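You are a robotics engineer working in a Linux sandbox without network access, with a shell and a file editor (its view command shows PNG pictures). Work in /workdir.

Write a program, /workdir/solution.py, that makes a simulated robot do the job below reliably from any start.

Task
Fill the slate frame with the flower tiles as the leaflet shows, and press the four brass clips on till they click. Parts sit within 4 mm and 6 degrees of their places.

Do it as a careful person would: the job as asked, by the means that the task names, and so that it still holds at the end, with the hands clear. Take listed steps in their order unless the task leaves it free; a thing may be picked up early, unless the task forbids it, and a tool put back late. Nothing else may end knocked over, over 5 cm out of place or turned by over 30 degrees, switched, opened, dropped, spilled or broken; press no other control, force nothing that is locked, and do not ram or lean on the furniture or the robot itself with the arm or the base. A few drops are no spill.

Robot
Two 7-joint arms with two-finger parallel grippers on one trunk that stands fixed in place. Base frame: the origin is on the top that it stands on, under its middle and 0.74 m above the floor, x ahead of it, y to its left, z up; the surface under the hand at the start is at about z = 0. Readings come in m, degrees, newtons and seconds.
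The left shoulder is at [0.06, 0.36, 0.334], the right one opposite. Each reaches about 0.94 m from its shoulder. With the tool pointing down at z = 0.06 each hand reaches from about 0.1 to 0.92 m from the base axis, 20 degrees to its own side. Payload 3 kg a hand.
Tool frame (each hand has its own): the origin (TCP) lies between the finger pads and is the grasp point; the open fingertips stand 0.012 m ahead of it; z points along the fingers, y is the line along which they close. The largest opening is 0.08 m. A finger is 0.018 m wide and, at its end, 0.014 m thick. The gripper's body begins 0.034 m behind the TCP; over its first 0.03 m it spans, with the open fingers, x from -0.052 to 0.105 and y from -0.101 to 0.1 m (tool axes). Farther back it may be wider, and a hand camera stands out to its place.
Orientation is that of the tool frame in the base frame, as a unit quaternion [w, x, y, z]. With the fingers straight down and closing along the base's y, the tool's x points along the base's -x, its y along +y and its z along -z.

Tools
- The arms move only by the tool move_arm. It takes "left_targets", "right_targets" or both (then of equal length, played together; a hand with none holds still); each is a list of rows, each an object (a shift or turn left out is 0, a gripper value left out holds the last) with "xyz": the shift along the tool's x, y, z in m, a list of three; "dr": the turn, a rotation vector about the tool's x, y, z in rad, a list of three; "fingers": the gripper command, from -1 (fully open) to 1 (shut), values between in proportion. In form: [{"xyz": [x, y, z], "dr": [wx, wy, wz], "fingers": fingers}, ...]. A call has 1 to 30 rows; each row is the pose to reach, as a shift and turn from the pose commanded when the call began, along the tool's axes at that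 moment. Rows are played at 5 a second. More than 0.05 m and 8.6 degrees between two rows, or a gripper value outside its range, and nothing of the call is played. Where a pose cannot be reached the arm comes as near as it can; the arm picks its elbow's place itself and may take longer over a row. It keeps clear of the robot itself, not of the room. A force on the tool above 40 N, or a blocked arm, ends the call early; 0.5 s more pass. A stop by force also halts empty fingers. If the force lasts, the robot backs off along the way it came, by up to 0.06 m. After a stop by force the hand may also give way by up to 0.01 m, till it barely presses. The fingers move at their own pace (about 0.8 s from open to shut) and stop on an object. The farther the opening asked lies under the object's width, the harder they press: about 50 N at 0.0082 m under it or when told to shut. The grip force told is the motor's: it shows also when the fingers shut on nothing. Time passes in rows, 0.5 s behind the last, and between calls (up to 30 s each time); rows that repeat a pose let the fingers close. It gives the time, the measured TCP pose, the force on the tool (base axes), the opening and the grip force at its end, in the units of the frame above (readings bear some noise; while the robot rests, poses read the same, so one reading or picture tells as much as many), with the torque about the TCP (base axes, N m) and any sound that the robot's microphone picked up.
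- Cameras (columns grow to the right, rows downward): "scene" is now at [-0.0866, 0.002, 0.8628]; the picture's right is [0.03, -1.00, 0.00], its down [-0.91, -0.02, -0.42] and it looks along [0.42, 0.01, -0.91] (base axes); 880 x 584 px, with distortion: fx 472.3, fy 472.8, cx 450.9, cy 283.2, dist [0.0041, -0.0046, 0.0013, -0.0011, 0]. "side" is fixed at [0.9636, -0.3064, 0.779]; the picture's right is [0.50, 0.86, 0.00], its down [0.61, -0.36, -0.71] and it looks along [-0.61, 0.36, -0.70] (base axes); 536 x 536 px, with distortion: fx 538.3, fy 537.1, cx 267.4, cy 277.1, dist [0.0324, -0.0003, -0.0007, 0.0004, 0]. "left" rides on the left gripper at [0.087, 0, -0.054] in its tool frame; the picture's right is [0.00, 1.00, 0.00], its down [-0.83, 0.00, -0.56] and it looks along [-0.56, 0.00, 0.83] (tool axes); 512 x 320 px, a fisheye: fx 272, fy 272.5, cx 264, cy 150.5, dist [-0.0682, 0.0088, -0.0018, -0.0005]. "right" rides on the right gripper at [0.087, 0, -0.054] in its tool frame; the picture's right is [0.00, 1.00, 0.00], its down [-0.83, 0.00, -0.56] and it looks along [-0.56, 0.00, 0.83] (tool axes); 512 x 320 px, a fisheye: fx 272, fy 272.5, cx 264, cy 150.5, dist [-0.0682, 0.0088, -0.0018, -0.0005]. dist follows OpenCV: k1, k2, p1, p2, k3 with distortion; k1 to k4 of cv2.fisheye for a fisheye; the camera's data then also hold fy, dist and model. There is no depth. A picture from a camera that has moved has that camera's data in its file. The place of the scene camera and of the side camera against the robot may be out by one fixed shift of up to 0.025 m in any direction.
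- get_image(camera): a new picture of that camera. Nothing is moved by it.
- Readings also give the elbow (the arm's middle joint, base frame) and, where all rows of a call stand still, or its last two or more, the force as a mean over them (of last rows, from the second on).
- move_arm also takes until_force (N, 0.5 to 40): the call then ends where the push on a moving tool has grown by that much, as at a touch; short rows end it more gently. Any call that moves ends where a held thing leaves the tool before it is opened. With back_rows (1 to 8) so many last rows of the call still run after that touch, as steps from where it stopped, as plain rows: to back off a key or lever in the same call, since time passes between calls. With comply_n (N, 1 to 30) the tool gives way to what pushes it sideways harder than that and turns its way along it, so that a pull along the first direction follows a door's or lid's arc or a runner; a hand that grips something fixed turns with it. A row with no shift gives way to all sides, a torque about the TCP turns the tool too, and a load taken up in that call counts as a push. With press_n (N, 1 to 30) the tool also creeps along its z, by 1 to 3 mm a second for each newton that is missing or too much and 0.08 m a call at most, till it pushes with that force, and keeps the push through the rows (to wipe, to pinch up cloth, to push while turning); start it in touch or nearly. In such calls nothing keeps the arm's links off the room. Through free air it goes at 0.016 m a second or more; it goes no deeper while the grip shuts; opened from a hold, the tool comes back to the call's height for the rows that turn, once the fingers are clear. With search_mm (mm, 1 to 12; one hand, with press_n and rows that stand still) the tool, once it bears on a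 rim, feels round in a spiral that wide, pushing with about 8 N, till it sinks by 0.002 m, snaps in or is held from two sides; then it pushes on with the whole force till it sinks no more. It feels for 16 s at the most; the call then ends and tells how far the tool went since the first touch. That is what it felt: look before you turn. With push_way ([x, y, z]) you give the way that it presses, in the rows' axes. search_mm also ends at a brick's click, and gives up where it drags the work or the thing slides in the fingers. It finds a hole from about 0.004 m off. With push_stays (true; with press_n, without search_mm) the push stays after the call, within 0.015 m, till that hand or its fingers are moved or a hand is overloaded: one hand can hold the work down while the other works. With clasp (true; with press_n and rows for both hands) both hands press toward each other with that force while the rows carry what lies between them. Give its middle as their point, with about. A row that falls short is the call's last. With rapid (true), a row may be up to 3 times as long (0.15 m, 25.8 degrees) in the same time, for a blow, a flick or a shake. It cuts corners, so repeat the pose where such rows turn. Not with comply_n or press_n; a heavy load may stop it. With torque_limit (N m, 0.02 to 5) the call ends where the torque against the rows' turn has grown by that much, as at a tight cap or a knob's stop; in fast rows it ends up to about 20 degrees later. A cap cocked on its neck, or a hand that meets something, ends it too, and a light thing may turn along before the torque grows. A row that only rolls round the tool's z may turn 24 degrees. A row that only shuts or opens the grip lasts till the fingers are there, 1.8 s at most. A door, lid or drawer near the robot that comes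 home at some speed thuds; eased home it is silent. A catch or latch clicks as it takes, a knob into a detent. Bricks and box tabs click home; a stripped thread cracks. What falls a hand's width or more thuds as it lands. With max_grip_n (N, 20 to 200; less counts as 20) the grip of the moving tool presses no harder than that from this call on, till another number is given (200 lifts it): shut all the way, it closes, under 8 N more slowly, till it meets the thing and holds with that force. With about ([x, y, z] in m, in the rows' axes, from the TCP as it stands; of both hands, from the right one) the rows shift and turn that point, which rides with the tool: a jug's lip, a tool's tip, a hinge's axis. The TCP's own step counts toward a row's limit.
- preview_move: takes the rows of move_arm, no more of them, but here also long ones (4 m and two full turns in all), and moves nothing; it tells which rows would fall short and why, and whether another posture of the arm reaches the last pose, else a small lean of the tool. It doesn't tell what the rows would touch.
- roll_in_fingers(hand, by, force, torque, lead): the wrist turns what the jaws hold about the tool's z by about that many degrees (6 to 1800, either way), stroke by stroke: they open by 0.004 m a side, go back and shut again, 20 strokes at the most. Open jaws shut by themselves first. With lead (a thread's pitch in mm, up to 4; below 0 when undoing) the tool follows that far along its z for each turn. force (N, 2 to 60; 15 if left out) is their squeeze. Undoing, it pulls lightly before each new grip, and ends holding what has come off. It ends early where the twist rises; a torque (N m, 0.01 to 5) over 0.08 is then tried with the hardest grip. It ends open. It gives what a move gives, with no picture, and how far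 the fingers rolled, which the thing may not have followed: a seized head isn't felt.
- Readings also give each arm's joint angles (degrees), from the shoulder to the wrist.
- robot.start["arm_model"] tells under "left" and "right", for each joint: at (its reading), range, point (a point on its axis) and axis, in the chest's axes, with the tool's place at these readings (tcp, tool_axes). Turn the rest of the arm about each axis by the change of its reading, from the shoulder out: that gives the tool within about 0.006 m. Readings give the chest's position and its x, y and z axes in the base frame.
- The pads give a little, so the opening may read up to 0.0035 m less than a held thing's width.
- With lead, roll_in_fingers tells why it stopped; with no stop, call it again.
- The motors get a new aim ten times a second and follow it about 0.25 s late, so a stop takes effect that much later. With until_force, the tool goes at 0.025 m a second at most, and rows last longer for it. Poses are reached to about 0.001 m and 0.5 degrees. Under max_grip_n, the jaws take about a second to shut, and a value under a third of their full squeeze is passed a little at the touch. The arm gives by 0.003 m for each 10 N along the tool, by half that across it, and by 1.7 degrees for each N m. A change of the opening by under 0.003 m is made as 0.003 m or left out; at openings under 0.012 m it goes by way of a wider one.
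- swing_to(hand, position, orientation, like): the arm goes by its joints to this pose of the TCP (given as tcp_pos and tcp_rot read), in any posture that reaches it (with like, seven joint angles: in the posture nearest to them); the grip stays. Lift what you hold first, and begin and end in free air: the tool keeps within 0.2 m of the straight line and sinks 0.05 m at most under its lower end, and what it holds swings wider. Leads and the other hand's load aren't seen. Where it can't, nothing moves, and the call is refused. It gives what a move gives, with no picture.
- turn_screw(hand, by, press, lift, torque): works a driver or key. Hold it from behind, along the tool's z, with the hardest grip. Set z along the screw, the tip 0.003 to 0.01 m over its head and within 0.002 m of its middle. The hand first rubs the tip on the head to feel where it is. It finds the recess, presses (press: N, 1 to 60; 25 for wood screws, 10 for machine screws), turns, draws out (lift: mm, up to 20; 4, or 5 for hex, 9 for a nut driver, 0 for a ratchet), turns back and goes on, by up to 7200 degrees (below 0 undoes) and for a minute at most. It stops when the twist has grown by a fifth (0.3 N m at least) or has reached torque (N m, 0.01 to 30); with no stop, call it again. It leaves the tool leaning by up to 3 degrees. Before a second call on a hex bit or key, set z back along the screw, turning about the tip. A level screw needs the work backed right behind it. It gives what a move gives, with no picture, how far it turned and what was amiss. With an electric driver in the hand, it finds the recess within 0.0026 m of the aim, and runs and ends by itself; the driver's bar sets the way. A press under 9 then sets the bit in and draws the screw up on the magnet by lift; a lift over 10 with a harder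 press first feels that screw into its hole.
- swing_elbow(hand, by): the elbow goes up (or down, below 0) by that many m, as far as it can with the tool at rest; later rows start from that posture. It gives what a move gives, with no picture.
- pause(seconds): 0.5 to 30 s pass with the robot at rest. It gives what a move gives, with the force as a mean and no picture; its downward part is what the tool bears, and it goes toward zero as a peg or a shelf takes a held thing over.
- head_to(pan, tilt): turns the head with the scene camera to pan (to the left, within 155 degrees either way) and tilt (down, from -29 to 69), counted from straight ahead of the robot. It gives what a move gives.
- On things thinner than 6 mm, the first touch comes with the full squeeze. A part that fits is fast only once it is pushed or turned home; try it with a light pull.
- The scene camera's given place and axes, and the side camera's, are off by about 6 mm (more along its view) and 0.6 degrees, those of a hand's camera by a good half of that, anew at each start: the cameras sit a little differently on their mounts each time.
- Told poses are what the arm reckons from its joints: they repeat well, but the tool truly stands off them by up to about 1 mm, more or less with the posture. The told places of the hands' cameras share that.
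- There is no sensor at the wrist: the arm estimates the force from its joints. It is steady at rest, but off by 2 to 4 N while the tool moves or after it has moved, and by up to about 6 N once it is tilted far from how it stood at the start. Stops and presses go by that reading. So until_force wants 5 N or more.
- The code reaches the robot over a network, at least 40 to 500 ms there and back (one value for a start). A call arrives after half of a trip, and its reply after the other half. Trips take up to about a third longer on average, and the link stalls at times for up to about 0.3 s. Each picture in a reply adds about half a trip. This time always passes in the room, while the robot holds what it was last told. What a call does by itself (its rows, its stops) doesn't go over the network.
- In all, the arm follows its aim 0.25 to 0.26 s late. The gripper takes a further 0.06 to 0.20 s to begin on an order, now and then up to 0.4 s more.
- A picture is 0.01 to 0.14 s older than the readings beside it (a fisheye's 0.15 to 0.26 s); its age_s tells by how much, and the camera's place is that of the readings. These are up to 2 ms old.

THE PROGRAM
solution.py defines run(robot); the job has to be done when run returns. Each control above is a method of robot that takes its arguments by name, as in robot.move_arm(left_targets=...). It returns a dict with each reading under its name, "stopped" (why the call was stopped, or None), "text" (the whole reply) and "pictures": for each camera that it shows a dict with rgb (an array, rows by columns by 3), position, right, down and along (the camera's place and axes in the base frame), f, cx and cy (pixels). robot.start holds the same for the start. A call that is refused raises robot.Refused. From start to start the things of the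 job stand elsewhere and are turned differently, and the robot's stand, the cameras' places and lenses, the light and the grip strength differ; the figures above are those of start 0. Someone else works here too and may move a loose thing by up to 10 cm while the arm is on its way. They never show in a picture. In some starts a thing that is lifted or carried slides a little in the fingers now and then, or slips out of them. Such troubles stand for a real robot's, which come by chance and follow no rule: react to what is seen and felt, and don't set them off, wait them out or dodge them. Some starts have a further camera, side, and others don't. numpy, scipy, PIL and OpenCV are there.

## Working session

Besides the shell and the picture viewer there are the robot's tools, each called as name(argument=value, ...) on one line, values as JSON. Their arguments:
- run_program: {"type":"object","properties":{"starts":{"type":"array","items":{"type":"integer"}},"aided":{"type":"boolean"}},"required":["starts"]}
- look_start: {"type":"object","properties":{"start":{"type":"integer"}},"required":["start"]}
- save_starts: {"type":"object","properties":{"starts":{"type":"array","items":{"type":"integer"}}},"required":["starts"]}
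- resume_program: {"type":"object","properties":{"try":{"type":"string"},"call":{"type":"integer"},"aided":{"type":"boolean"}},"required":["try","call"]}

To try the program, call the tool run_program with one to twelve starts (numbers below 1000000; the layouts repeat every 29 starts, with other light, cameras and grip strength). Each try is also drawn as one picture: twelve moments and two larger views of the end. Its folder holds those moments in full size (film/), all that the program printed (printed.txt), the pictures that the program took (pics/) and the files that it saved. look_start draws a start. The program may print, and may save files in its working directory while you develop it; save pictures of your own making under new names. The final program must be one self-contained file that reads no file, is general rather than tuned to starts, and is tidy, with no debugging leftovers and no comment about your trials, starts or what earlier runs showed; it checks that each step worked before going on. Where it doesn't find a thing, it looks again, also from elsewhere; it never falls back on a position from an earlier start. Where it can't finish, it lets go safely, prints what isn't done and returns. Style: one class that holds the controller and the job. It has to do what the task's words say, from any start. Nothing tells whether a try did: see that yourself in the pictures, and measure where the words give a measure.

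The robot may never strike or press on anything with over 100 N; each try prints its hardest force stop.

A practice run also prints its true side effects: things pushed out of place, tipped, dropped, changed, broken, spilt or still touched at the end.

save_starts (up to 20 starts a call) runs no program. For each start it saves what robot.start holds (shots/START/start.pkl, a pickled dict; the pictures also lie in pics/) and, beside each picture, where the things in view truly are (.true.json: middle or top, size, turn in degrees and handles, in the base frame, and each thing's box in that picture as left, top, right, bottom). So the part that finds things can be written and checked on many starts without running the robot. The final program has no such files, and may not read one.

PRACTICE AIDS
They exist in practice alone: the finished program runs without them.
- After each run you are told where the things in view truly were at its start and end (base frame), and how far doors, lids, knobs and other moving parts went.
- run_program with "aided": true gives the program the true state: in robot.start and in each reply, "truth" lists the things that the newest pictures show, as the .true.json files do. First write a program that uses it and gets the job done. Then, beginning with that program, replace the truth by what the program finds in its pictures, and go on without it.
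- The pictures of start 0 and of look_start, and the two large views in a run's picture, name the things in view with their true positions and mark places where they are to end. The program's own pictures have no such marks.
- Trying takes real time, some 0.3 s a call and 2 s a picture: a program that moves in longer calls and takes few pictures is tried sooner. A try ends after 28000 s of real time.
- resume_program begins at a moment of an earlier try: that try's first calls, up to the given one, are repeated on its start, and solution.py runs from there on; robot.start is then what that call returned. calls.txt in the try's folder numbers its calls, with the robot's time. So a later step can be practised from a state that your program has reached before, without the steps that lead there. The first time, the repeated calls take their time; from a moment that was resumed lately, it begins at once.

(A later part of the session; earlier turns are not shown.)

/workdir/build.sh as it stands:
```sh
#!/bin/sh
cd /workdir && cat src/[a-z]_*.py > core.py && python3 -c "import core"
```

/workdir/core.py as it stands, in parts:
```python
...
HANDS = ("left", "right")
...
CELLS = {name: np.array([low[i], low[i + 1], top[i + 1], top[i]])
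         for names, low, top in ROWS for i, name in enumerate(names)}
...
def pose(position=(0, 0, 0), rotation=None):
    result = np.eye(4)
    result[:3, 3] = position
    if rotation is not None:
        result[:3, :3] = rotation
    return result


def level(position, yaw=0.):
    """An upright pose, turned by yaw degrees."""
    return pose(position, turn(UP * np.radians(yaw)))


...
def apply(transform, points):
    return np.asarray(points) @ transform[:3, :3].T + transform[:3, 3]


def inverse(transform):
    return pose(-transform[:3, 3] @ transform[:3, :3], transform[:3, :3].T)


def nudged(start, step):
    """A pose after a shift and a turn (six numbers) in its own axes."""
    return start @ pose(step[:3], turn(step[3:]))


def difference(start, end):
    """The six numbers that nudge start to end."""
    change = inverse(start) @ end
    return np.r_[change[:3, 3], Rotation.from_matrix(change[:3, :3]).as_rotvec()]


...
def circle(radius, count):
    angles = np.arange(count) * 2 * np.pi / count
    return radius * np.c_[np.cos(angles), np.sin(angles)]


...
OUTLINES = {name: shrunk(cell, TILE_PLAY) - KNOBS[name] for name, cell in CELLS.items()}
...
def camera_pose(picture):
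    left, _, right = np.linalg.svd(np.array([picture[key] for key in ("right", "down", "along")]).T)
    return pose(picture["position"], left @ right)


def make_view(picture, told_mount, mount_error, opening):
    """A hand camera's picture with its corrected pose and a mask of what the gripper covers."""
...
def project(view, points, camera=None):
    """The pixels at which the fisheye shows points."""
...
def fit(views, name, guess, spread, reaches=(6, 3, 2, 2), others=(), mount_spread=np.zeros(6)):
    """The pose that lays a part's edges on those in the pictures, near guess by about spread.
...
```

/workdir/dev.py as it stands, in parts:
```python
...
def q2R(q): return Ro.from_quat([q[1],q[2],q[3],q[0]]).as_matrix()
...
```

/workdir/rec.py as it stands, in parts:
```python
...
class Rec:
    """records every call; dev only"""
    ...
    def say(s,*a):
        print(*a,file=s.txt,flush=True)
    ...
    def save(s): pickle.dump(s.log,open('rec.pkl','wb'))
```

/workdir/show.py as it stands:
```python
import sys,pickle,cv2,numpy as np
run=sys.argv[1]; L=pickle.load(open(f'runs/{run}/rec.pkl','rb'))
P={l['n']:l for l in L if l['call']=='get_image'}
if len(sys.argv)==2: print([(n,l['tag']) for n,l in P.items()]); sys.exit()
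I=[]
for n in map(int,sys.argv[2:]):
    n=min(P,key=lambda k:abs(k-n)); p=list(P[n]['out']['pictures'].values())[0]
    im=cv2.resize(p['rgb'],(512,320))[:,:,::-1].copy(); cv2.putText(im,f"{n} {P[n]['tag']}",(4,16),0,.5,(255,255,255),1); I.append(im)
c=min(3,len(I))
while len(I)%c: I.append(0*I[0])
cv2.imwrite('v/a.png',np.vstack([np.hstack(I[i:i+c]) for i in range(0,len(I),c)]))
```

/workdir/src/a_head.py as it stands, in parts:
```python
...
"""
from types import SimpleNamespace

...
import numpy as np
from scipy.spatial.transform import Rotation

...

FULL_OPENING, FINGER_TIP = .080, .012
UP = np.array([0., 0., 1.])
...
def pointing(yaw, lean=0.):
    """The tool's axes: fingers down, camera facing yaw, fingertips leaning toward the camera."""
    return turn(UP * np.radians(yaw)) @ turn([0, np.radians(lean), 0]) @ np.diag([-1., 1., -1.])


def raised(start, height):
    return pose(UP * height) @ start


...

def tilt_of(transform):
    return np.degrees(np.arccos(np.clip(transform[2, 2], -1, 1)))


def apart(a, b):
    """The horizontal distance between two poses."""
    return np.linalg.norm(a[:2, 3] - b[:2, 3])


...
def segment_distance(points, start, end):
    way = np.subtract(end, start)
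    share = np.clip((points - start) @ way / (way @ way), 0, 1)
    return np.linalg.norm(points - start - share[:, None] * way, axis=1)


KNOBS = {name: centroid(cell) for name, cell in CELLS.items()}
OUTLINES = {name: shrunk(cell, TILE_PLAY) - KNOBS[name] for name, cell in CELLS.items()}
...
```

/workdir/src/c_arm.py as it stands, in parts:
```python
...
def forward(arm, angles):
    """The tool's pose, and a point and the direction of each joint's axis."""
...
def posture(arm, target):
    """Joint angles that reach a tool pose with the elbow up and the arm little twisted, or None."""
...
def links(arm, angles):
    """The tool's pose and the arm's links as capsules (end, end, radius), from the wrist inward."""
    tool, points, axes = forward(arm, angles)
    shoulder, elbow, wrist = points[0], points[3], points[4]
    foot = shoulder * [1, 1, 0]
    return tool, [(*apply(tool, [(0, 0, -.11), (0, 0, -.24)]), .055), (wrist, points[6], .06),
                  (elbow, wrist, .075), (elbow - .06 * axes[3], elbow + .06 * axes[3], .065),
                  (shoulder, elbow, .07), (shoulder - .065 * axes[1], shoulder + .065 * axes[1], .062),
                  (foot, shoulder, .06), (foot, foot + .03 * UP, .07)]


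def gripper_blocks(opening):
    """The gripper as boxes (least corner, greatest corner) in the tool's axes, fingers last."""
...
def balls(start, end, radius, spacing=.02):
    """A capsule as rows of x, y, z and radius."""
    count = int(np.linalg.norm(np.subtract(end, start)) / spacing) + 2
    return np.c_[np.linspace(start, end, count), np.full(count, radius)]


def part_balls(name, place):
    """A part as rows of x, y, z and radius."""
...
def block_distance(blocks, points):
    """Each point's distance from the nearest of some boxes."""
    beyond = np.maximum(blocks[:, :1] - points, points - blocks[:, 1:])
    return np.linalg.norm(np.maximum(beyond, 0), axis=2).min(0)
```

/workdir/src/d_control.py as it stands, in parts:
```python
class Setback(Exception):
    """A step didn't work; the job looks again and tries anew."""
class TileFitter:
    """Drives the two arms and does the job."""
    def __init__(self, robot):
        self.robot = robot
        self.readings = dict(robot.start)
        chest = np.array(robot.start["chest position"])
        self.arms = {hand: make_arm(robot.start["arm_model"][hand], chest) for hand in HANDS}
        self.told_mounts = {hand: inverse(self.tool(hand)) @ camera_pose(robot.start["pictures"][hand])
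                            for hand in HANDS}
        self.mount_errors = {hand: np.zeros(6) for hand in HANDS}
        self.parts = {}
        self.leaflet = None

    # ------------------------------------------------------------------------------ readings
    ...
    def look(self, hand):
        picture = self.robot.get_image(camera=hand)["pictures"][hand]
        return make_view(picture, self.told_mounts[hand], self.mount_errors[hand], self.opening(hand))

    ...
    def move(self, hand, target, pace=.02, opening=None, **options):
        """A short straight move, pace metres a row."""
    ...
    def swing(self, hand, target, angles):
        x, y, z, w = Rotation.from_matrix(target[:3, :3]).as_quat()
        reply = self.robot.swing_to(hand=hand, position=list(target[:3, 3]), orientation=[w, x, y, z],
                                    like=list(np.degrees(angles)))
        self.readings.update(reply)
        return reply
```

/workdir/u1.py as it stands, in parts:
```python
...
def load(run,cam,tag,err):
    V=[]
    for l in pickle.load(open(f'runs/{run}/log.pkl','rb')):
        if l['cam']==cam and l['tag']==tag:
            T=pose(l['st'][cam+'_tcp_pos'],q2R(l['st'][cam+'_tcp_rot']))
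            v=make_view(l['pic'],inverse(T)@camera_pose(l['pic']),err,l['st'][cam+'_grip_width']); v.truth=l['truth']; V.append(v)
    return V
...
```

run_program(starts=[0], aided=true)

```text
start 0: the program ran to its end; ended at 95 s after 86 calls; force stops 0; side effects: none; picture: runs/012_start0/film.png
truly, at the start (base frame, m): slate frame middle [0.32, -0.07, 0.028], turned -90.0 degrees; green flower tile middle [0.246, -0.388, 0.028], turned 119.0 degrees; yellow flower tile middle [0.369, 0.125, 0.026], turned -125.0 degrees; blue flower tile middle [0.324, -0.281, 0.028], turned 29.0 degrees; pink flower tile middle [0.245, 0.289, 0.026], turned 37.0 degrees; red flower tile middle [0.169, -0.217, 0.019], turned -114.0 degrees; teal flower tile middle [0.385, 0.343, 0.028], turned -144.0 degrees; orange flower tile middle [0.177, -0.075, 0.021], turned 137.0 degrees; purple flower tile middle [0.499, -0.325, 0.028], turned 143.0 degrees; brass clip middle [0.441, -0.108, 0.02], turned -125.0 degrees; brass clip middle [0.51, -0.005, 0.02], turned -92.0 degrees; brass clip middle [0.501, -0.223, 0.02], turned 124.0 degrees; brass clip middle [0.503, -0.105, 0.02], turned -64.0 degrees; tile panel leaflet middle [0.652, -0.07, 0.133], turned -90.0 degrees; rubber stamp middle [0.848, -0.26, 0.179], turned -90.0 degrees; delivery note middle [0.883, -0.48, 0.14], its own corners [[0.809, -0.585, 0.14], [0.957, -0.585, 0.14], [0.957, -0.375, 0.14], [0.809, -0.375, 0.14]], 100% lying open
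truly, at the end (base frame, m): slate frame middle [0.32, -0.07, 0.028], turned -90.0 degrees; green flower tile middle [0.246, -0.388, 0.028], turned 118.0 degrees; yellow flower tile middle [0.297, -0.046, 0.042], turned -90.0 degrees; blue flower tile middle [0.324, -0.281, 0.028], turned 29.0 degrees; pink flower tile middle [0.245, 0.289, 0.026], turned 37.0 degrees; red flower tile middle [0.169, -0.217, 0.019], turned -114.0 degrees; teal flower tile middle [0.385, 0.343, 0.028], turned -144.0 degrees; orange flower tile middle [0.177, -0.075, 0.021], turned 137.0 degrees; purple flower tile middle [0.499, -0.325, 0.028], turned 143.0 degrees; brass clip middle [0.441, -0.108, 0.02], turned -125.0 degrees; brass clip middle [0.51, -0.005, 0.02], turned -93.0 degrees; brass clip middle [0.501, -0.223, 0.02], turned 124.0 degrees; brass clip middle [0.503, -0.105, 0.02], turned -64.0 degrees; panel ware board middle [0.375, -0.07, 0.006], turned -90.0 degrees; tile panel leaflet middle [0.652, -0.07, 0.133], turned -90.0 degrees
```

```bash
cd /workdir && cut -c1-150 runs/012_start0/trace.txt | grep -v "w 0.0[0-9]* [0-9.]*  $"; python3 show.py 012_start0
```

```text
mount [-1.42  2.66  3.91 -0.17 -0.34 -0.11] 0.625725338491296
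16 20.8 move_ r [0.3633, 0.1308, 0.0518] F [-0.3, 0.7, 2.7] w 0.0451 0.0 {'until_force': 8} 
17 23.8 move_ r [0.3636, 0.1309, 0.053] F [-0.3, -0.6, 3.6] w 0.0 28.9 {'max_grip_n': 25} 
z 0.04 width 0.0
20 26.4 move_ r [0.3636, 0.131, 0.0475] F [-1.6, 1.1, 0.8] w 0.0448 0.1 {'until_force': 8} 
21 29.2 move_ r [0.3638, 0.1328, 0.0527] F [-2.4, -0.5, 10.3] w 0.0 35.2 {'max_grip_n': 25} 
z 0.036 width 0.0
24 32.6 move_ r [0.3637, 0.1292, 0.0381] F [-0.8, -0.3, 2.7] w 0.0454 0.0 {'until_force': 8} 
25 34.5 move_ r [0.3637, 0.1293, 0.0383] F [-0.6, -0.2, 2.7] w 0.0272 24.5 {'max_grip_n': 25} 
z 0.032 width 0.0272
28 36.9 move_ r [0.3637, 0.1313, 0.0405] F [0.2, -0.2, -0.7] w 0.0451 0.1 {'until_force': 8} 
29 39.1 move_ r [0.3636, 0.1313, 0.0404] F [0.0, -0.1, -0.7] w 0.0272 22.8 {'max_grip_n': 25} 
z 0.028 width 0.0272
32 41.3 move_ r [0.3633, 0.1305, 0.0355] F [-0.7, 0.2, 1.8] w 0.0454 0.0 {'until_force': 8} 
33 43.5 move_ r [0.3633, 0.1305, 0.0355] F [-1.0, 0.1, 2.2] w 0.0272 22.3 {'max_grip_n': 25} 
z 0.024 width 0.0272
36 45.7 move_ r [0.3641, 0.1313, 0.0336] F [-0.7, 0.3, 0.4] w 0.0451 0.0 {'until_force': 8} 
37 47.9 move_ r [0.3641, 0.1314, 0.0336] F [-0.6, 0.3, 0.4] w 0.0272 22.7 {'max_grip_n': 25} 
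z 0.021 width 0.0272
41 51.6 move_ r [0.3635, 0.1307, 0.0342] F [-0.2, 0.2, -0.2] w 0.0269 49.9 {'max_grip_n': 60} 
held [-3.23 -1.91  0.04 -0.24 -0.55 -1.64] 0.42105263157894735 [0.7  0.51 0.46 1.57 1.38 1.51]
held [-0.12 -0.8   0.   -0.19 -0.08 -1.07] 0.7105263157894737 [0.88 0.33 0.5  1.47 1.65 1.22]
frame [ 2.57 -0.37  0.65  0.04 -0.09 -0.33] 0.6111111111111112 [0.73 0.12 0.2  0.16 0.14 0.17]
held [ 0.39 -0.   -0.21 -0.53  1.08  0.18] 0.7692307692307693 [0.51 0.29 0.46 1.42 1.34 1.15]
frame [-1.48 -0.18  0.46  0.06  0.05  0.2 ] 0.6929824561403509 [0.9  0.14 0.1  0.14 0.11 0.14]
49 59.0 move_ r [0.2934, -0.0467, 0.0503] F [0.3, -0.9, 0.6] w 0.0269 50.1 {'until_force': 10} stopped in row 7 (right hand): the force on the tool ch
OFF 2 [-0.56 -0.42 -0.62 -0.   -0.02 -0.18]
held [ 0.28 -0.11 -0.25 -0.51  1.2   0.26] 0.7692307692307693 [0.42 0.28 0.45 1.42 1.3  1.16]
frame [-1.41 -0.1   0.59  0.07  0.07  0.19] 0.6982758620689655 [0.87 0.14 0.11 0.14 0.11 0.14]
53 62.7 move_ r [0.292, -0.0477, 0.0501] F [0.1, -0.2, 1.1] w 0.0269 50.3 {'until_force': 10} stopped in row 7 (right hand): the force on the tool cha
OFF 0 [ 0.51  0.12 -0.83 -0.15 -0.19 -0.18]
held [ 0.15 -0.07 -0.19 -0.04  0.95  0.67] 0.631578947368421 [0.45 0.27 0.45 1.49 1.35 1.22]
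frame [-1.39 -0.08  0.88  0.08  0.08  0.12] 0.6666666666666666 [0.91 0.15 0.12 0.14 0.11 0.14]
57 66.1 move_ r [0.2914, -0.0466, 0.0503] F [0.3, 1.2, 4.9] w 0.0269 50.3 {'until_force': 10} 
OFF -0.5 [-0.6   0.03 -0.63 -0.07 -0.11  0.15]
held [ 0.52 -0.25 -0.17 -0.5   0.87  0.34] 0.7692307692307693 [0.53 0.29 0.46 1.44 1.34 1.18]
frame [-1.51  0.09  1.5   0.09  0.08  0.03] 0.6228070175438597 [0.94 0.15 0.13 0.15 0.12 0.17]
61 70.0 move_ r [0.2907, -0.0469, 0.0499] F [-0.1, 0.9, 0.9] w 0.0269 49.7 {'until_force': 10} stopped in row 7 (right hand): the force on the tool ch
OFF -1 [-0.32 -0.22 -1.02 -0.16 -0.03  0.31]
held [ 0.17 -0.26 -0.27 -0.66  1.36  0.36] 0.8205128205128205 [0.42 0.25 0.45 1.39 1.29 1.13]
frame [-1.41 -0.13  0.61  0.06  0.05  0.17] 0.6754385964912281 [0.91 0.14 0.11 0.14 0.11 0.15]
65 73.8 move_ r [0.2909, -0.0466, 0.0501] F [-0.9, 1.2, 1.4] w 0.0269 50.0 {'until_force': 10} stopped in row 6 (right hand): the force on the tool ch
OFF -1.5 [-0.68  0.54 -0.82 -0.09  0.06 -0.18]
held [ 0.26  0.04 -0.22 -0.35  1.03  0.08] 0.8461538461538461 [0.44 0.25 0.44 1.37 1.28 1.12]
frame [-1.4  -0.12  0.58  0.08  0.07  0.13] 0.6637168141592921 [0.91 0.14 0.12 0.14 0.11 0.15]
69 77.7 move_ r [0.2902, -0.0468, 0.0499] F [-0.2, 0.7, 0.5] w 0.0269 50.1 {'until_force': 10} stopped in row 7 (right hand): the force on the tool ch
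OFF -2 [-0.46  0.33 -1.02 -0.09  0.06 -0.01]
held [ 0.42 -0.07 -0.14 -0.29  0.72  0.49] 0.7435897435897436 [0.51 0.27 0.46 1.42 1.35 1.18]
frame [-1.33  0.01  0.55  0.07  0.08  0.15] 0.672566371681416 [0.91 0.14 0.11 0.14 0.11 0.15]
73 81.6 move_ r [0.2898, -0.0472, 0.0498] F [-0.3, 0.1, 2.0] w 0.0269 49.7 {'until_force': 10} stopped in row 7 (right hand): the force on the tool ch
OFF -2.5 [ 0.02  0.42 -1.13 -0.07 -0.11  0.4 ]
held [ 0.21 -0.04 -0.18 -0.19  0.89  0.36] 0.7948717948717948 [0.44 0.26 0.45 1.39 1.3  1.15]
frame [-1.51 -0.33  0.39  0.04  0.07  0.14] 0.6403508771929824 [0.9  0.14 0.12 0.14 0.11 0.15]
77 85.2 move_ r [0.29, -0.0468, 0.0497] F [-0.4, -0.5, 1.0] w 0.0266 50.3 {'until_force': 10} stopped in row 6 (right hand): the force on the tool cha
OFF -3 [-0.43  1.16 -1.23  0.   -0.02  0.15]
held [ 0.18 -0.02 -0.17 -0.32  0.89  0.53] 0.7692307692307693 [0.52 0.27 0.46 1.45 1.35 1.2 ]
frame [-1.56 -0.16  1.23  0.08  0.09  0.13] 0.6071428571428571 [0.94 0.16 0.14 0.14 0.12 0.16]
81 89.1 move_ r [0.2897, -0.0471, 0.0501] F [3.5, -0.7, 1.2] w 0.0266 49.7 {'until_force': 10} stopped in row 7 (right hand): the force on the tool ch
OFF -4 [-0.2   1.99 -0.83  0.31  0.17 -0.02]
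83 91.9 move_ r [0.2922, -0.0465, 0.0495] F [-0.1, 1.0, 2.1] w 0.0266 49.8 {'until_force': 8} stopped in row 6 (right hand): the force on the tool cha
[(5, ''), (7, ''), (9, ''), (11, ''), (13, ''), (15, ''), (18, ''), (22, ''), (26, ''), (30, ''), (34, ''), (38, ''), (43, ''), (45, ''), (48, ''), (52, ''), (56, ''), (60, ''), (64, ''), (68, ''), (72, ''), (76, ''), (80, ''), (86, '')]
```

```bash
cd /workdir && cat > lib.py <<'EOF'
import pickle,time,sys
from core import *
from dev import q2R
np.set_printoptions(precision=2,suppress=True,linewidth=200)
U=np.array([1e3]*3+[57.3]*3)
def readlog(run): return pickle.load(open(f'/workdir/runs/{run}/rec.pkl','rb'))
def views(L,errs=None):
    s=L[0]['out']; M={h:inverse(pose(s[h+'_tcp_pos'],q2R(s[h+'_tcp_rot'])))@camera_pose(s['pictures'][h]) for h in HANDS}; V={}
    for l in L:
        if l['call']=='get_image' and l['args']['camera'] in HANDS:
            h=l['args']['camera']; v=make_view(l['out']['pictures'][h],M[h],(errs or {}).get(h,np.zeros(6)),l['st'][h+'_grip_width'])
            v.hand=h; v.truth=l['out'].get('truth'); v.tag=l['tag']; v.n=l['n']; V[l['n']]=v
    return V
def true_pose(t):
    n=t['name'].split()[0]
    if n in CELLS:
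        mid=(OUTLINES[n].min(0)+OUTLINES[n].max(0))/2
        return level([*t['centre'][:2],t['centre'][2]-t['size'][2]/2],t['yaw'])@pose([*-mid,0])
    return level([*t['centre'][:2],t['centre'][2]-t['size'][2]/2],t['yaw'])
def tru(T,n): return [t for t in T if n in t['name']]
def overlay(v,results,Z=3,gain=1.,amp=10):
    im=cv2.resize(np.clip(v.rgb*gain,0,255).astype('u1'),None,fx=Z,fy=Z,interpolation=cv2.INTER_CUBIC)[:,:,::-1].copy()
    for r in results:
        for e in r.edges:
            if e.view is v:
                res=((project(v,apply(r.pose,e.local),nudged(v.camera,r.mount))-e.pixels)*e.across).sum(1)
                for p,a,b in zip(e.pixels,e.across,res):
                    p=(p+.5)*Z-.5; cv2.circle(im,tuple(np.rint(p).astype(int)),1,(0,255,0),-1); cv2.line(im,tuple(np.rint(p).astype(int)),tuple(np.rint(p+a*b*amp).astype(int)),(0,0,255),1)
    return im
EOF
cat > u3.py <<'EOF'
from lib import *
L=readlog('012_start0'); V=views(L)
F=level([.32,-.07,.012],-90)
c=fit([V[i] for i in(5,7,9,11)],'frame',F,[.01,.01,.001,.02,.02,.05],(14,8,4,2.5,2.5),mount_spread=[.004]*3+[.008]*3)
print(c.mount*U,difference(F,c.pose)*U)
V=views(L,{'right':c.mount}); v=V[52]
g=true_pose(tru(v.truth,'yellow')[0])
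m=fit([v],'yellow',g,[.003,.003,.003,.03,.03,.05]); print(difference(g,m.pose)*U,m.support,m.doubt*U)
k=fit([v],'frame',F,[.003,.003,.003,.01,.01,.01],others=[('yellow',m.pose)]); print(difference(F,k.pose)*U,k.support,k.doubt*U)
cv2.imwrite('v/a.png',overlay(v,[m,k],3,1.5))
EOF
python3 u3.py
```

```text
[-1.42  2.66  3.91 -0.17 -0.34 -0.11] [-0.09 -0.34  0.13 -0.08 -0.03 -0.06]
[-1.4  -1.94 -1.19 -0.04  0.27  0.9 ] 0.775 [0.44 0.28 0.9  1.41 1.62 1.15]
[ 0.42 -0.96  1.34  0.23 -0.05 -0.15] 0.6837606837606838 [1.08 0.18 0.12 0.22 0.13 0.14]
```

View /workdir/v/a.png

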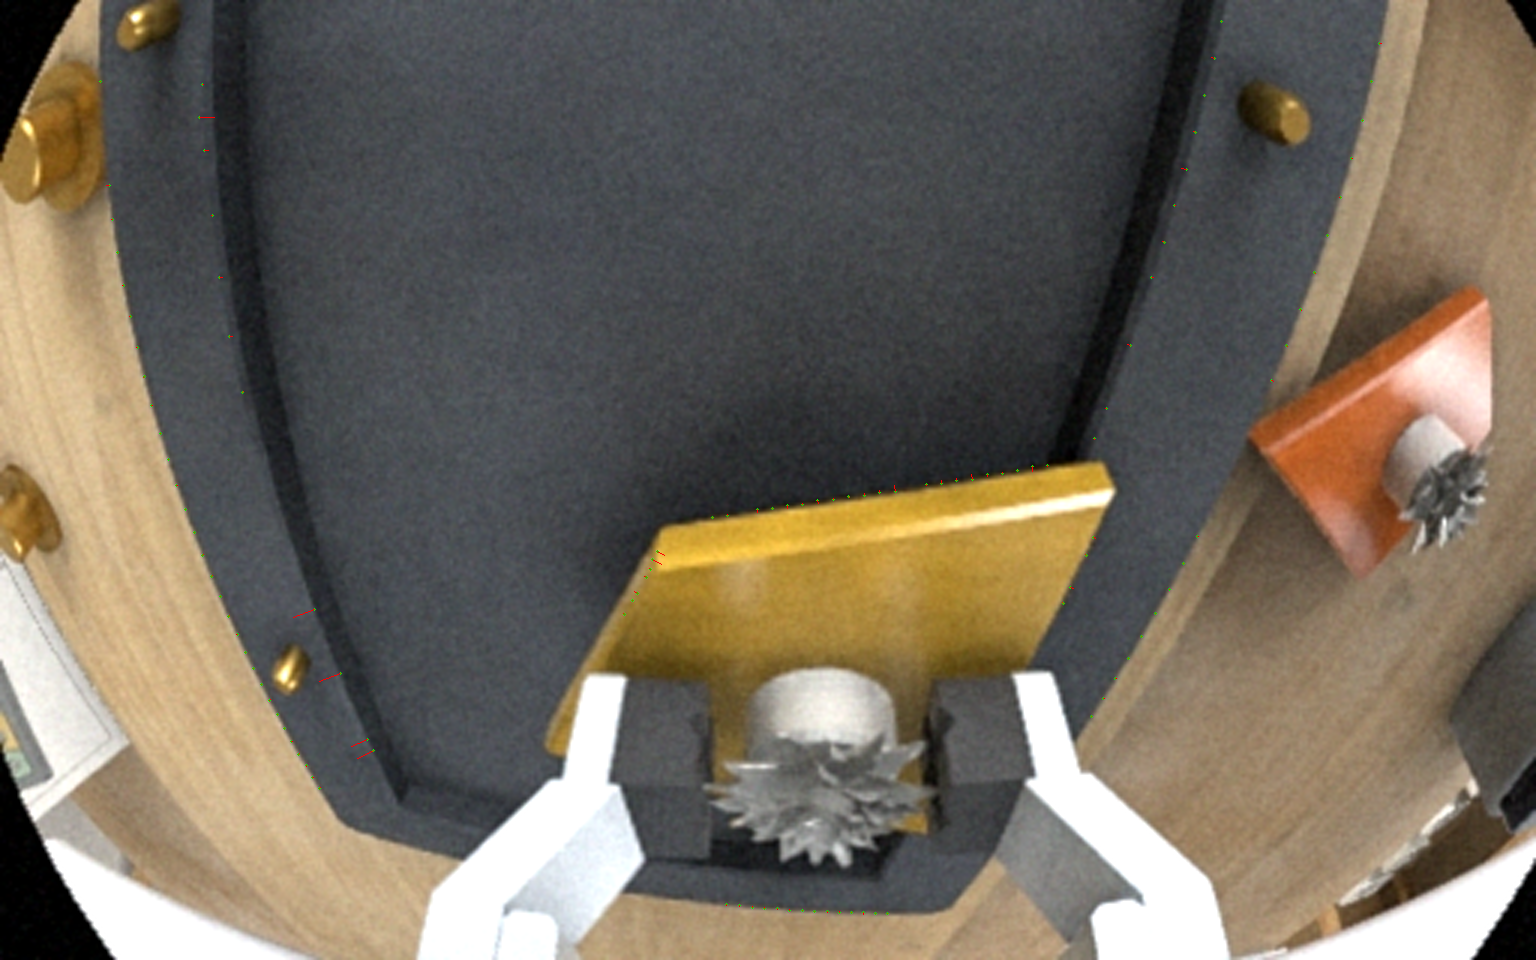

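```bash
cd /workdir
python3 - <<'EOF'
p='/workdir/src/a_head.py'; s=open(p).read()
s=s.replace("FULL_OPENING, FINGER_TIP","""BOARD_TOP, LEAFLET_SLOPE = .012, .7
# The camera post as capsules (end, end, radius).
POST = (((0, 0, 0), (0, 0, .03), .052), ((0, 0, .085), (.048, 0, .085), .03), ((0, 0, .1), (-.087, 0, .86), .025))

FULL_OPENING, FINGER_TIP""")
open(p,'w').write(s)
p='/workdir/src/d_control.py'; s=open(p).read()
s=s.replace("        self.leaflet = None\n","        self.leaflet = level((.52, 0, 0))\n")
s+='''
    # ------------------------------------------------------------------------------ room to move

    def obstacles(self, hand, without=(), other_angles=None):
        """The post, the other arm and the parts as balls."""
        other = other_hand(hand)
        tool, capsules = links(self.arms[other], self.angles(other) if other_angles is None else other_angles)
        capsules += [(*apply(tool, [(x, -.07, -.07), (x, .07, -.07)]), .06) for x in (0, .06)]
        return np.vstack([balls(*capsule) for capsule in [*capsules, *POST, *foot_of(self.arms[hand])]]
                         + [part_balls(kind_of(name), place) for name, place in self.parts.items()
                            if name not in without])

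    def clearance(self, hand, angles, obstacles, opening, load=()):
        """How near the arm, and the balls of a load in the tool's axes, come to anything."""
        tool, capsules = links(self.arms[hand], angles)
        centres, radii = obstacles[:, :3], obstacles[:, 3]
        blocks = gripper_blocks(opening)
        local = apply(inverse(tool), centres)
        gaps = [(block_distance(blocks, local) - radii).min()]
        gaps += [(segment_distance(centres, start, end) - radii).min() - radius
                 for start, end, radius in capsules[:2]]
        far = np.linalg.norm(centres[:, :2] - self.arms[hand].points[0, :2], axis=1) > .1
        gaps += [(segment_distance(centres[far], start, end) - radii[far]).min() - radius
                 for start, end, radius in capsules[2:4]]
        corners = apply(tool, np.array([list(product(*block.T)) for block in blocks]))
        gaps.append(corners[:2, :, 2].min() - BOARD_TOP)
        rounded = [np.c_[corners.reshape(-1, 3), np.zeros(8 * len(blocks))], balls(*capsules[0], 1.)]
        if len(load):
            gaps.append((cdist(load[:, :3], local) - load[:, 3:] - radii).min())
            rounded.append(np.c_[apply(tool, load[:, :3]), load[:, 3]])
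        rounded = np.vstack(rounded)
        x, _, z = apply(inverse(self.leaflet), rounded[:, :3]).T
        gaps.append(((LEAFLET_SLOPE * z - x) / np.hypot(1, LEAFLET_SLOPE) - rounded[:, 3]).min())
        return min(gaps)

    def detours(self, hand, start, target):
        """Lists of stops between two tool poses, the shortest first."""
        foot = self.arms[hand].points[0] * [1, 1, 0]
        yield []
        for rise in (.025, .06, .12):
            yield [raised(start, rise)]
            yield [raised(target, rise)]
            yield [raised(start, rise), raised(target, rise)]
        for radius, rise in product((.36, .43, .3), (.03, .1, .2)):
            stops = []
            for end in (start, target):
                way = (end[:3, 3] - foot) * [1, 1, 0]
                stops.append(pose(foot + radius * way / np.linalg.norm(way) + UP * (end[2, 3] + rise),
                                  pointing(heading(end))))
            yield stops[:1]
            yield stops[1:]
            yield stops
            yield [raised(start, rise), *stops, raised(target, rise)]

    def travel(self, hand, target, load=()):
        """Swing the arm to a tool pose by a way that keeps clear of everything known."""
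        arm, opening, obstacles = self.arms[hand], self.opening(hand), self.obstacles(hand)

        def room(angles):
            return self.clearance(hand, angles, obstacles, opening, load)

        first, last = self.angles(hand), posture(arm, target)
        if last is None:
            raise Setback("a pose is out of reach")
        needed = min(.015, .7 * room(first), .7 * room(last), room(first) - .001)
        lowest = min(self.tool(hand)[2, 3], target[2, 3]) - .012
        for stops in self.detours(hand, self.tool(hand), target):
            postures = [first] + [posture(arm, stop) for stop in stops] + [last]
            if any(angles is None for angles in postures):
                continue
            way = [angles for a, b in zip(postures, postures[1:])
                   for angles in np.linspace(a, b, int(np.abs(b - a)[:4].max() / .04 + np.abs(b - a).max() / .2) + 3)]
            if all(room(angles) >= needed and forward(arm, angles)[0][2, 3] > lowest for angles in way):
                for stop, angles in zip([*stops, target], postures[1:]):
                    self.swing(hand, stop, angles)
                return
        raise Setback("no clear way was found")

    def parking(self, hand):
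        side = np.sign(self.arms[hand].points[0, 1])
        return pose(self.arms[hand].points[0] * [1, 1, 0] + [.2, .32 * side, .3], pointing(58 * side))

    def park(self, hand):
        if np.linalg.norm(difference(self.tool(hand), self.parking(hand))) > .05:
            self.travel(hand, self.parking(hand))
'''
s=s.replace('''        reply = self.robot.swing_to(hand=hand, position=list(target[:3, 3]), orientation=[w, x, y, z],
                                    like=list(np.degrees(angles)))
        self.readings.update(reply)
        return reply
''','''        reply = self.robot.swing_to(hand=hand, position=list(target[:3, 3]), orientation=[w, x, y, z],
                                    like=list(np.degrees(angles)))
        self.readings.update(reply)
        if np.linalg.norm(self.tool(hand)[:3, 3] - target[:3, 3]) > .01:
            raise Setback("the arm was stopped on its way")
''')
open(p,'w').write(s)
p='/workdir/src/c_arm.py'; s=open(p).read()
s=s.replace('''    shoulder, elbow, wrist = points[0], points[3], points[4]
    foot = shoulder * [1, 1, 0]
''','''    shoulder, elbow, wrist = points[0], points[3], points[4]
''').replace(''',
                  (foot, shoulder, .06), (foot, foot + .03 * UP, .07)]
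''',''',
                  *foot_of(arm)]


def foot_of(arm):
    foot = arm.points[0] * [1, 1, 0]
    return [(foot, foot + .25 * UP, .06), (foot, foot + .03 * UP, .07)]


def other_hand(hand):
    return HANDS[1 - HANDS.index(hand)]
''')
open(p,'w').write(s)
p='/workdir/src/a_head.py'; s=open(p).read()
s=s.replace("from types import","from itertools import product\nfrom types import").replace("from scipy.spatial.transform","from scipy.spatial.distance import cdist\nfrom scipy.spatial.transform")
s=s.replace('''def tilt_of''','''def heading(tool):
    """The yaw that a hand's camera faces."""
    return np.degrees(np.arctan2(-tool[0, 1], tool[1, 1]))


def tilt_of''')
s=s.replace('''KNOBS = {''','''def kind_of(name):
    return name.split()[0]


KNOBS = {''')
open(p,'w').write(s)
EOF
./build.sh
cat > solution.py <<'EOF'
import sys; sys.path.insert(0,'/workdir')
from lib import *
from rec import Rec
def run(robot):
    r=Rec(robot)
    try: go(r)
    finally: r.save()
def go(r):
    f=TileFitter(r)
    def note(T):
        for t in T:
            n=t['name'].split()[0]
            if n in CELLS: f.parts[n]=true_pose(t)
            if n=='slate': f.parts['frame']=true_pose(t)
    note(r.truth)
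    for h in HANDS: f.move(h,raised(f.tool(h),max(0,.34-f.tool(h)[2,3])),.04)
    r.tag='survey'
    for h,s in(('left',1),('right',-1)):
        f.travel(h,pose([.40,.30*s,.32],pointing(0,25))); f.look(h); note(r.truth)
    f.park('left'); r.tag='survey2'; f.travel('right',pose([.40,-.06,.30],pointing(0,25))); f.look('right'); note(r.truth)
    names=list(CELLS); rng=np.random.default_rng(int(r.start['left_tcp_pos'][0]*1e4))
    for h in('right','left'):
        f.park(other_hand(h)); F=f.parts['frame']
        def best(n,zs,yaws):
            O=f.obstacles(h); P=f.parts[n]
            for yaw in yaws:
                Q=[posture(f.arms[h],pose(P[:3,3]+[0,0,z],pointing(yaw))) for z in zs]
                if all(q is not None and f.clearance(h,q,O,.08)>.006 for q in Q): return yaw
        b=np.degrees(np.arctan2(*(F[:2,3]-f.arms[h].points[0,:2])[::-1])); s=1 if h=='right' else -1
        r.tag='cal'
        for dy in(-80,-10,60,130):
            try: f.travel(h,pose(F[:3,3]+[0,0,.15]+level([0,0,0],b+s*dy)[:3,0]*.02,pointing(b+s*dy,10))); f.look(h)
            except (Setback,r.Refused) as e: r.say('setback',e)
        for n in ['frame']+list(rng.permutation(names)):
            zs=(.2,.14,.09,.06) if n=='frame' else (.12,.08,.05)
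            if n!='frame' and h=='right' and len(names)<=4: break
            yaw=best(n,zs,rng.permutation(np.arange(0,360,15)))
            if yaw is None: continue
            if n!='frame': names.remove(n)
            r.tag=str(n)
            try:
                P=f.parts[n].copy(); f.travel(h,pose(P[:3,3]+[0,0,zs[0]],pointing(yaw))); f.look(h); note(r.truth)
                if apart(P,f.parts[n])>.005: r.say('MOVED',n); continue
                for z in zs[1:]: f.move(h,pose(P[:3,3]+[0,0,z],pointing(yaw))); f.look(h)
                f.move(h,pose(P[:3,3]+[0,0,.11],pointing(yaw)))
            except (Setback,r.Refused) as e: r.say('setback',n,e)
    r.say('left over',names)
EOF
```

```text
(no output)
```

run_program(starts=[1,2,4,24], aided=true)

```text
start 1: the program ran to its end; ended at 110 s after 77 calls; force stops 0; side effects: none; picture: runs/013_start1/film.png
truly, at the start (base frame, m): slate frame middle [0.271, -0.121, 0.027], turned -178.0 degrees; green flower tile middle [0.289, -0.477, 0.028], turned 74.0 degrees; yellow flower tile middle [0.369, 0.075, 0.026], turned -125.0 degrees; blue flower tile middle [0.464, -0.266, 0.028], turned -13.0 degrees; pink flower tile middle [0.183, 0.254, 0.02], turned 9.0 degrees; red flower tile middle [0.196, -0.353, 0.023], turned 123.0 degrees; teal flower tile middle [0.385, 0.239, 0.028], turned 136.0 degrees; orange flower tile middle [0.223, 0.115, 0.026], turned 47.0 degrees; purple flower tile middle [0.399, -0.424, 0.028], turned -1.0 degrees; brass clip middle [0.463, 0.056, 0.02], turned -57.0 degrees; brass clip middle [0.454, -0.064, 0.02], turned 149.0 degrees; brass clip middle [0.454, -0.174, 0.02], turned -18.0 degrees; brass clip middle [0.517, -0.001, 0.02], turned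 -126.0 degrees; tile panel leaflet middle [0.659, -0.153, 0.133], turned -91.0 degrees; rubber stamp middle [0.848, -0.31, 0.179], turned -90.0 degrees; ink pad middle [0.888, -0.22, 0.147], turned 0.0 degrees
truly, at the end (base frame, m): slate frame middle [0.271, -0.121, 0.027], turned -178.0 degrees; green flower tile middle [0.289, -0.477, 0.028], turned 74.0 degrees; yellow flower tile middle [0.416, 0.125, 0.026], turned -125.0 degrees; blue flower tile middle [0.464, -0.266, 0.028], turned -13.0 degrees; pink flower tile middle [0.182, 0.254, 0.02], turned 9.0 degrees; red flower tile middle [0.196, -0.353, 0.023], turned 123.0 degrees; teal flower tile middle [0.385, 0.239, 0.028], turned 136.0 degrees; orange flower tile middle [0.223, 0.115, 0.026], turned 47.0 degrees; purple flower tile middle [0.399, -0.424, 0.028], turned -1.0 degrees; brass clip middle [0.463, 0.056, 0.02], turned -57.0 degrees; brass clip middle [0.454, -0.064, 0.02], turned 149.0 degrees; brass clip middle [0.454, -0.174, 0.02], turned -18.0 degrees; brass clip middle [0.517, -0.001, 0.02], turned -126.0 degrees; panel ware board middle [0.375, -0.12, 0.006], turned -90.0 degrees

start 2: the program ran to its end; ended at 92 s after 80 calls; force stops 0; side effects: none; picture: runs/013_start2/film.png
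truly, at the start (base frame, m): slate frame middle [0.32, -0.07, 0.028], turned -90.0 degrees; green flower tile middle [0.18, -0.425, 0.021], turned 46.0 degrees; yellow flower tile middle [0.369, 0.125, 0.026], turned -125.0 degrees; blue flower tile middle [0.363, -0.274, 0.028], turned 0.0 degrees; pink flower tile middle [0.172, 0.246, 0.014], turned 94.0 degrees; red flower tile middle [0.218, -0.273, 0.026], turned 19.0 degrees; teal flower tile middle [0.431, 0.307, 0.028], turned -80.0 degrees; orange flower tile middle [0.167, -0.027, 0.014], turned -56.0 degrees; purple flower tile middle [0.42, -0.424, 0.028], turned -80.0 degrees; brass clip middle [0.467, 0.076, 0.02], turned 35.0 degrees; brass clip middle [0.489, -0.033, 0.02], turned 84.0 degrees; brass clip middle [0.454, -0.136, 0.02], turned -176.0 degrees; brass clip middle [0.456, 0.148, 0.02], turned 144.0 degrees; tile panel leaflet middle [0.652, -0.07, 0.133], turned -90.0 degrees; rubber stamp middle [0.848, -0.26, 0.179], turned -90.0 degrees; panel ware board middle [0.375, -0.07, 0.006], turned -90.0 degrees
truly, at the end (base frame, m): slate frame middle [0.32, -0.07, 0.028], turned -90.0 degrees; green flower tile middle [0.18, -0.425, 0.021], turned 46.0 degrees; yellow flower tile middle [0.369, 0.125, 0.026], turned -125.0 degrees; blue flower tile middle [0.363, -0.274, 0.028], turned 0.0 degrees; pink flower tile middle [0.172, 0.246, 0.014], turned 94.0 degrees; red flower tile middle [0.218, -0.273, 0.026], turned 19.0 degrees; teal flower tile middle [0.431, 0.307, 0.028], turned -80.0 degrees; orange flower tile middle [0.167, -0.027, 0.014], turned -56.0 degrees; purple flower tile middle [0.42, -0.424, 0.028], turned -80.0 degrees; brass clip middle [0.467, 0.076, 0.02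], turned 35.0 degrees; brass clip middle [0.489, -0.033, 0.02], turned 84.0 degrees; brass clip middle [0.454, -0.136, 0.02], turned -176.0 degrees; brass clip middle [0.456, 0.148, 0.02], turned 144.0 degrees; panel ware board middle [0.375, -0.07, 0.006], turned -90.0 degrees; tile panel leaflet middle [0.652, -0.07, 0.133], turned -90.0 degrees

start 4: the program ran to its end; ended at 106 s after 75 calls; force stops 0; side effects: none; picture: runs/013_start4/film.png
truly, at the start (base frame, m): slate frame middle [0.307, -0.082, 0.028], turned -90.0 degrees; green flower tile middle [0.219, -0.425, 0.028], turned 90.0 degrees; yellow flower tile middle [0.356, 0.112, 0.026], turned -125.0 degrees; blue flower tile middle [0.35, -0.287, 0.028], turned 0.0 degrees; pink flower tile middle [0.233, 0.279, 0.026], turned 73.0 degrees; red flower tile middle [0.207, -0.28, 0.026], turned 39.0 degrees; teal flower tile middle [0.367, 0.279, 0.028], turned 100.0 degrees; orange flower tile middle [0.201, 0.15, 0.026], turned -102.0 degrees; purple flower tile middle [0.392, -0.475, 0.028], turned 139.0 degrees; brass clip middle [0.449, 0.112, 0.02], turned 57.0 degrees; brass clip middle [0.468, -0.228, 0.02], turned -99.0 degrees; brass clip middle [0.462, 0.057, 0.02], turned -28.0 degrees; brass clip middle [0.443, -0.278, 0.02], turned -77.0 degrees; tile panel leaflet middle [0.651, -0.035, 0.133], turned -88.0 degrees; rubber stamp middle [0.848, -0.26, 0.179], turned -90.0 degrees; delivery note middle [0.883, -0.48, 0.14], its own corners [[0.809, -0.585, 0.14], [0.957, -0.585, 0.14], [0.957, -0.375, 0.14], [0.809, -0.375, 0.14]], 100% lying open
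truly, at the end (base frame, m): slate frame middle [0.307, -0.082, 0.028], turned -90.0 degrees; green flower tile middle [0.219, -0.425, 0.028], turned 90.0 degrees; yellow flower tile middle [0.356, 0.112, 0.026], turned -125.0 degrees; blue flower tile middle [0.35, -0.287, 0.028], turned 0.0 degrees; pink flower tile middle [0.233, 0.279, 0.026], turned 73.0 degrees; red flower tile middle [0.207, -0.28, 0.026], turned 39.0 degrees; teal flower tile middle [0.367, 0.279, 0.028], turned 100.0 degrees; orange flower tile middle [0.201, 0.15, 0.026], turned -102.0 degrees; purple flower tile middle [0.392, -0.475, 0.028], turned 139.0 degrees; brass clip middle [0.449, 0.112, 0.02], turned 57.0 degrees; brass clip middle [0.468, -0.228, 0.02], turned -99.0 degrees; brass clip middle [0.462, 0.057, 0.02], turned -28.0 degrees; brass clip middle [0.443, -0.278, 0.02], turned -77.0 degrees; panel ware board middle [0.362, -0.083, 0.006], turned -90.0 degrees; tile panel leaflet middle [0.651, -0.035, 0.133], turned -88.0 degrees

start 24: the program ran to its end; ended at 90 s after 82 calls; force stops 0; side effects: none; picture: runs/013_start24/film.png
truly, at the start (base frame, m): slate frame middle [0.206, -0.07, 0.026], turned -87.0 degrees; green flower tile middle [0.182, -0.394, 0.022], turned -80.0 degrees; yellow flower tile middle [0.427, 0.126, 0.026], turned 94.0 degrees; blue flower tile middle [0.363, -0.274, 0.028], turned 0.0 degrees; pink flower tile middle [0.263, 0.306, 0.026], turned -145.0 degrees; red flower tile middle [0.261, -0.278, 0.026], turned -110.0 degrees; teal flower tile middle [0.424, 0.308, 0.028], turned 145.0 degrees; orange flower tile middle [0.165, 0.145, 0.014], turned -66.0 degrees; purple flower tile middle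 [0.423, -0.403, 0.028], turned 85.0 degrees; brass clip middle [0.509, 0.041, 0.02], turned 59.0 degrees; brass clip middle [0.418, -0.031, 0.02], turned 15.0 degrees; brass clip middle [0.505, -0.213, 0.02], turned -47.0 degrees; brass clip middle [0.459, -0.266, 0.02], turned 18.0 degrees; tile panel leaflet middle [0.652, -0.07, 0.133], turned -90.0 degrees; panel ware board middle [0.375, -0.07, 0.006], turned -90.0 degrees; rubber stamp middle [0.848, -0.26, 0.179], turned -90.0 degrees
truly, at the end (base frame, m): slate frame middle [0.206, -0.07, 0.026], turned -87.0 degrees; green flower tile middle [0.182, -0.394, 0.022], turned -80.0 degrees; yellow flower tile middle [0.427, 0.126, 0.026], turned 94.0 degrees; blue flower tile middle [0.363, -0.274, 0.028], turned 0.0 degrees; pink flower tile middle [0.263, 0.306, 0.026], turned -145.0 degrees; red flower tile middle [0.261, -0.278, 0.026], turned -110.0 degrees; teal flower tile middle [0.424, 0.308, 0.028], turned 145.0 degrees; orange flower tile middle [0.165, 0.145, 0.014], turned -66.0 degrees; purple flower tile middle [0.423, -0.403, 0.028], turned 85.0 degrees; brass clip middle [0.509, 0.041, 0.02], turned 59.0 degrees; brass clip middle [0.418, -0.031, 0.02], turned 15.0 degrees; brass clip middle [0.505, -0.213, 0.02], turned -47.0 degrees; brass clip middle [0.459, -0.266, 0.02], turned 18.0 degrees; panel ware board middle [0.375, -0.07, 0.006], turned -90.0 degrees; tile panel leaflet middle [0.652, -0.07, 0.133], turned -90.0 degrees
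```

```bash
cd /workdir && grep -v "w 0.0[0-9]* [0-9.]*  $" runs/013*/trace.txt | cut -c1-200
```

```text
runs/013_start1/trace.txt:setback a pose is out of reach
runs/013_start1/trace.txt:left over ['red', 'green', 'pink']
runs/013_start2/trace.txt:left over ['red', 'green', 'pink']
runs/013_start24/trace.txt:setback a pose is out of reach
runs/013_start24/trace.txt:25 swing_to REFUSED it found no way there; nothing moved
runs/013_start24/trace.txt:setback pink it found no way there; nothing moved
runs/013_start24/trace.txt:82 swing_to REFUSED it found no way there; nothing moved
runs/013_start24/trace.txt:setback red it found no way there; nothing moved
runs/013_start24/trace.txt:left over ['green']
runs/013_start4/trace.txt:48 swing_to REFUSED it found no way there; nothing moved
runs/013_start4/trace.txt:setback pink it found no way there; nothing moved
runs/013_start4/trace.txt:left over ['red', 'purple', 'green']
```

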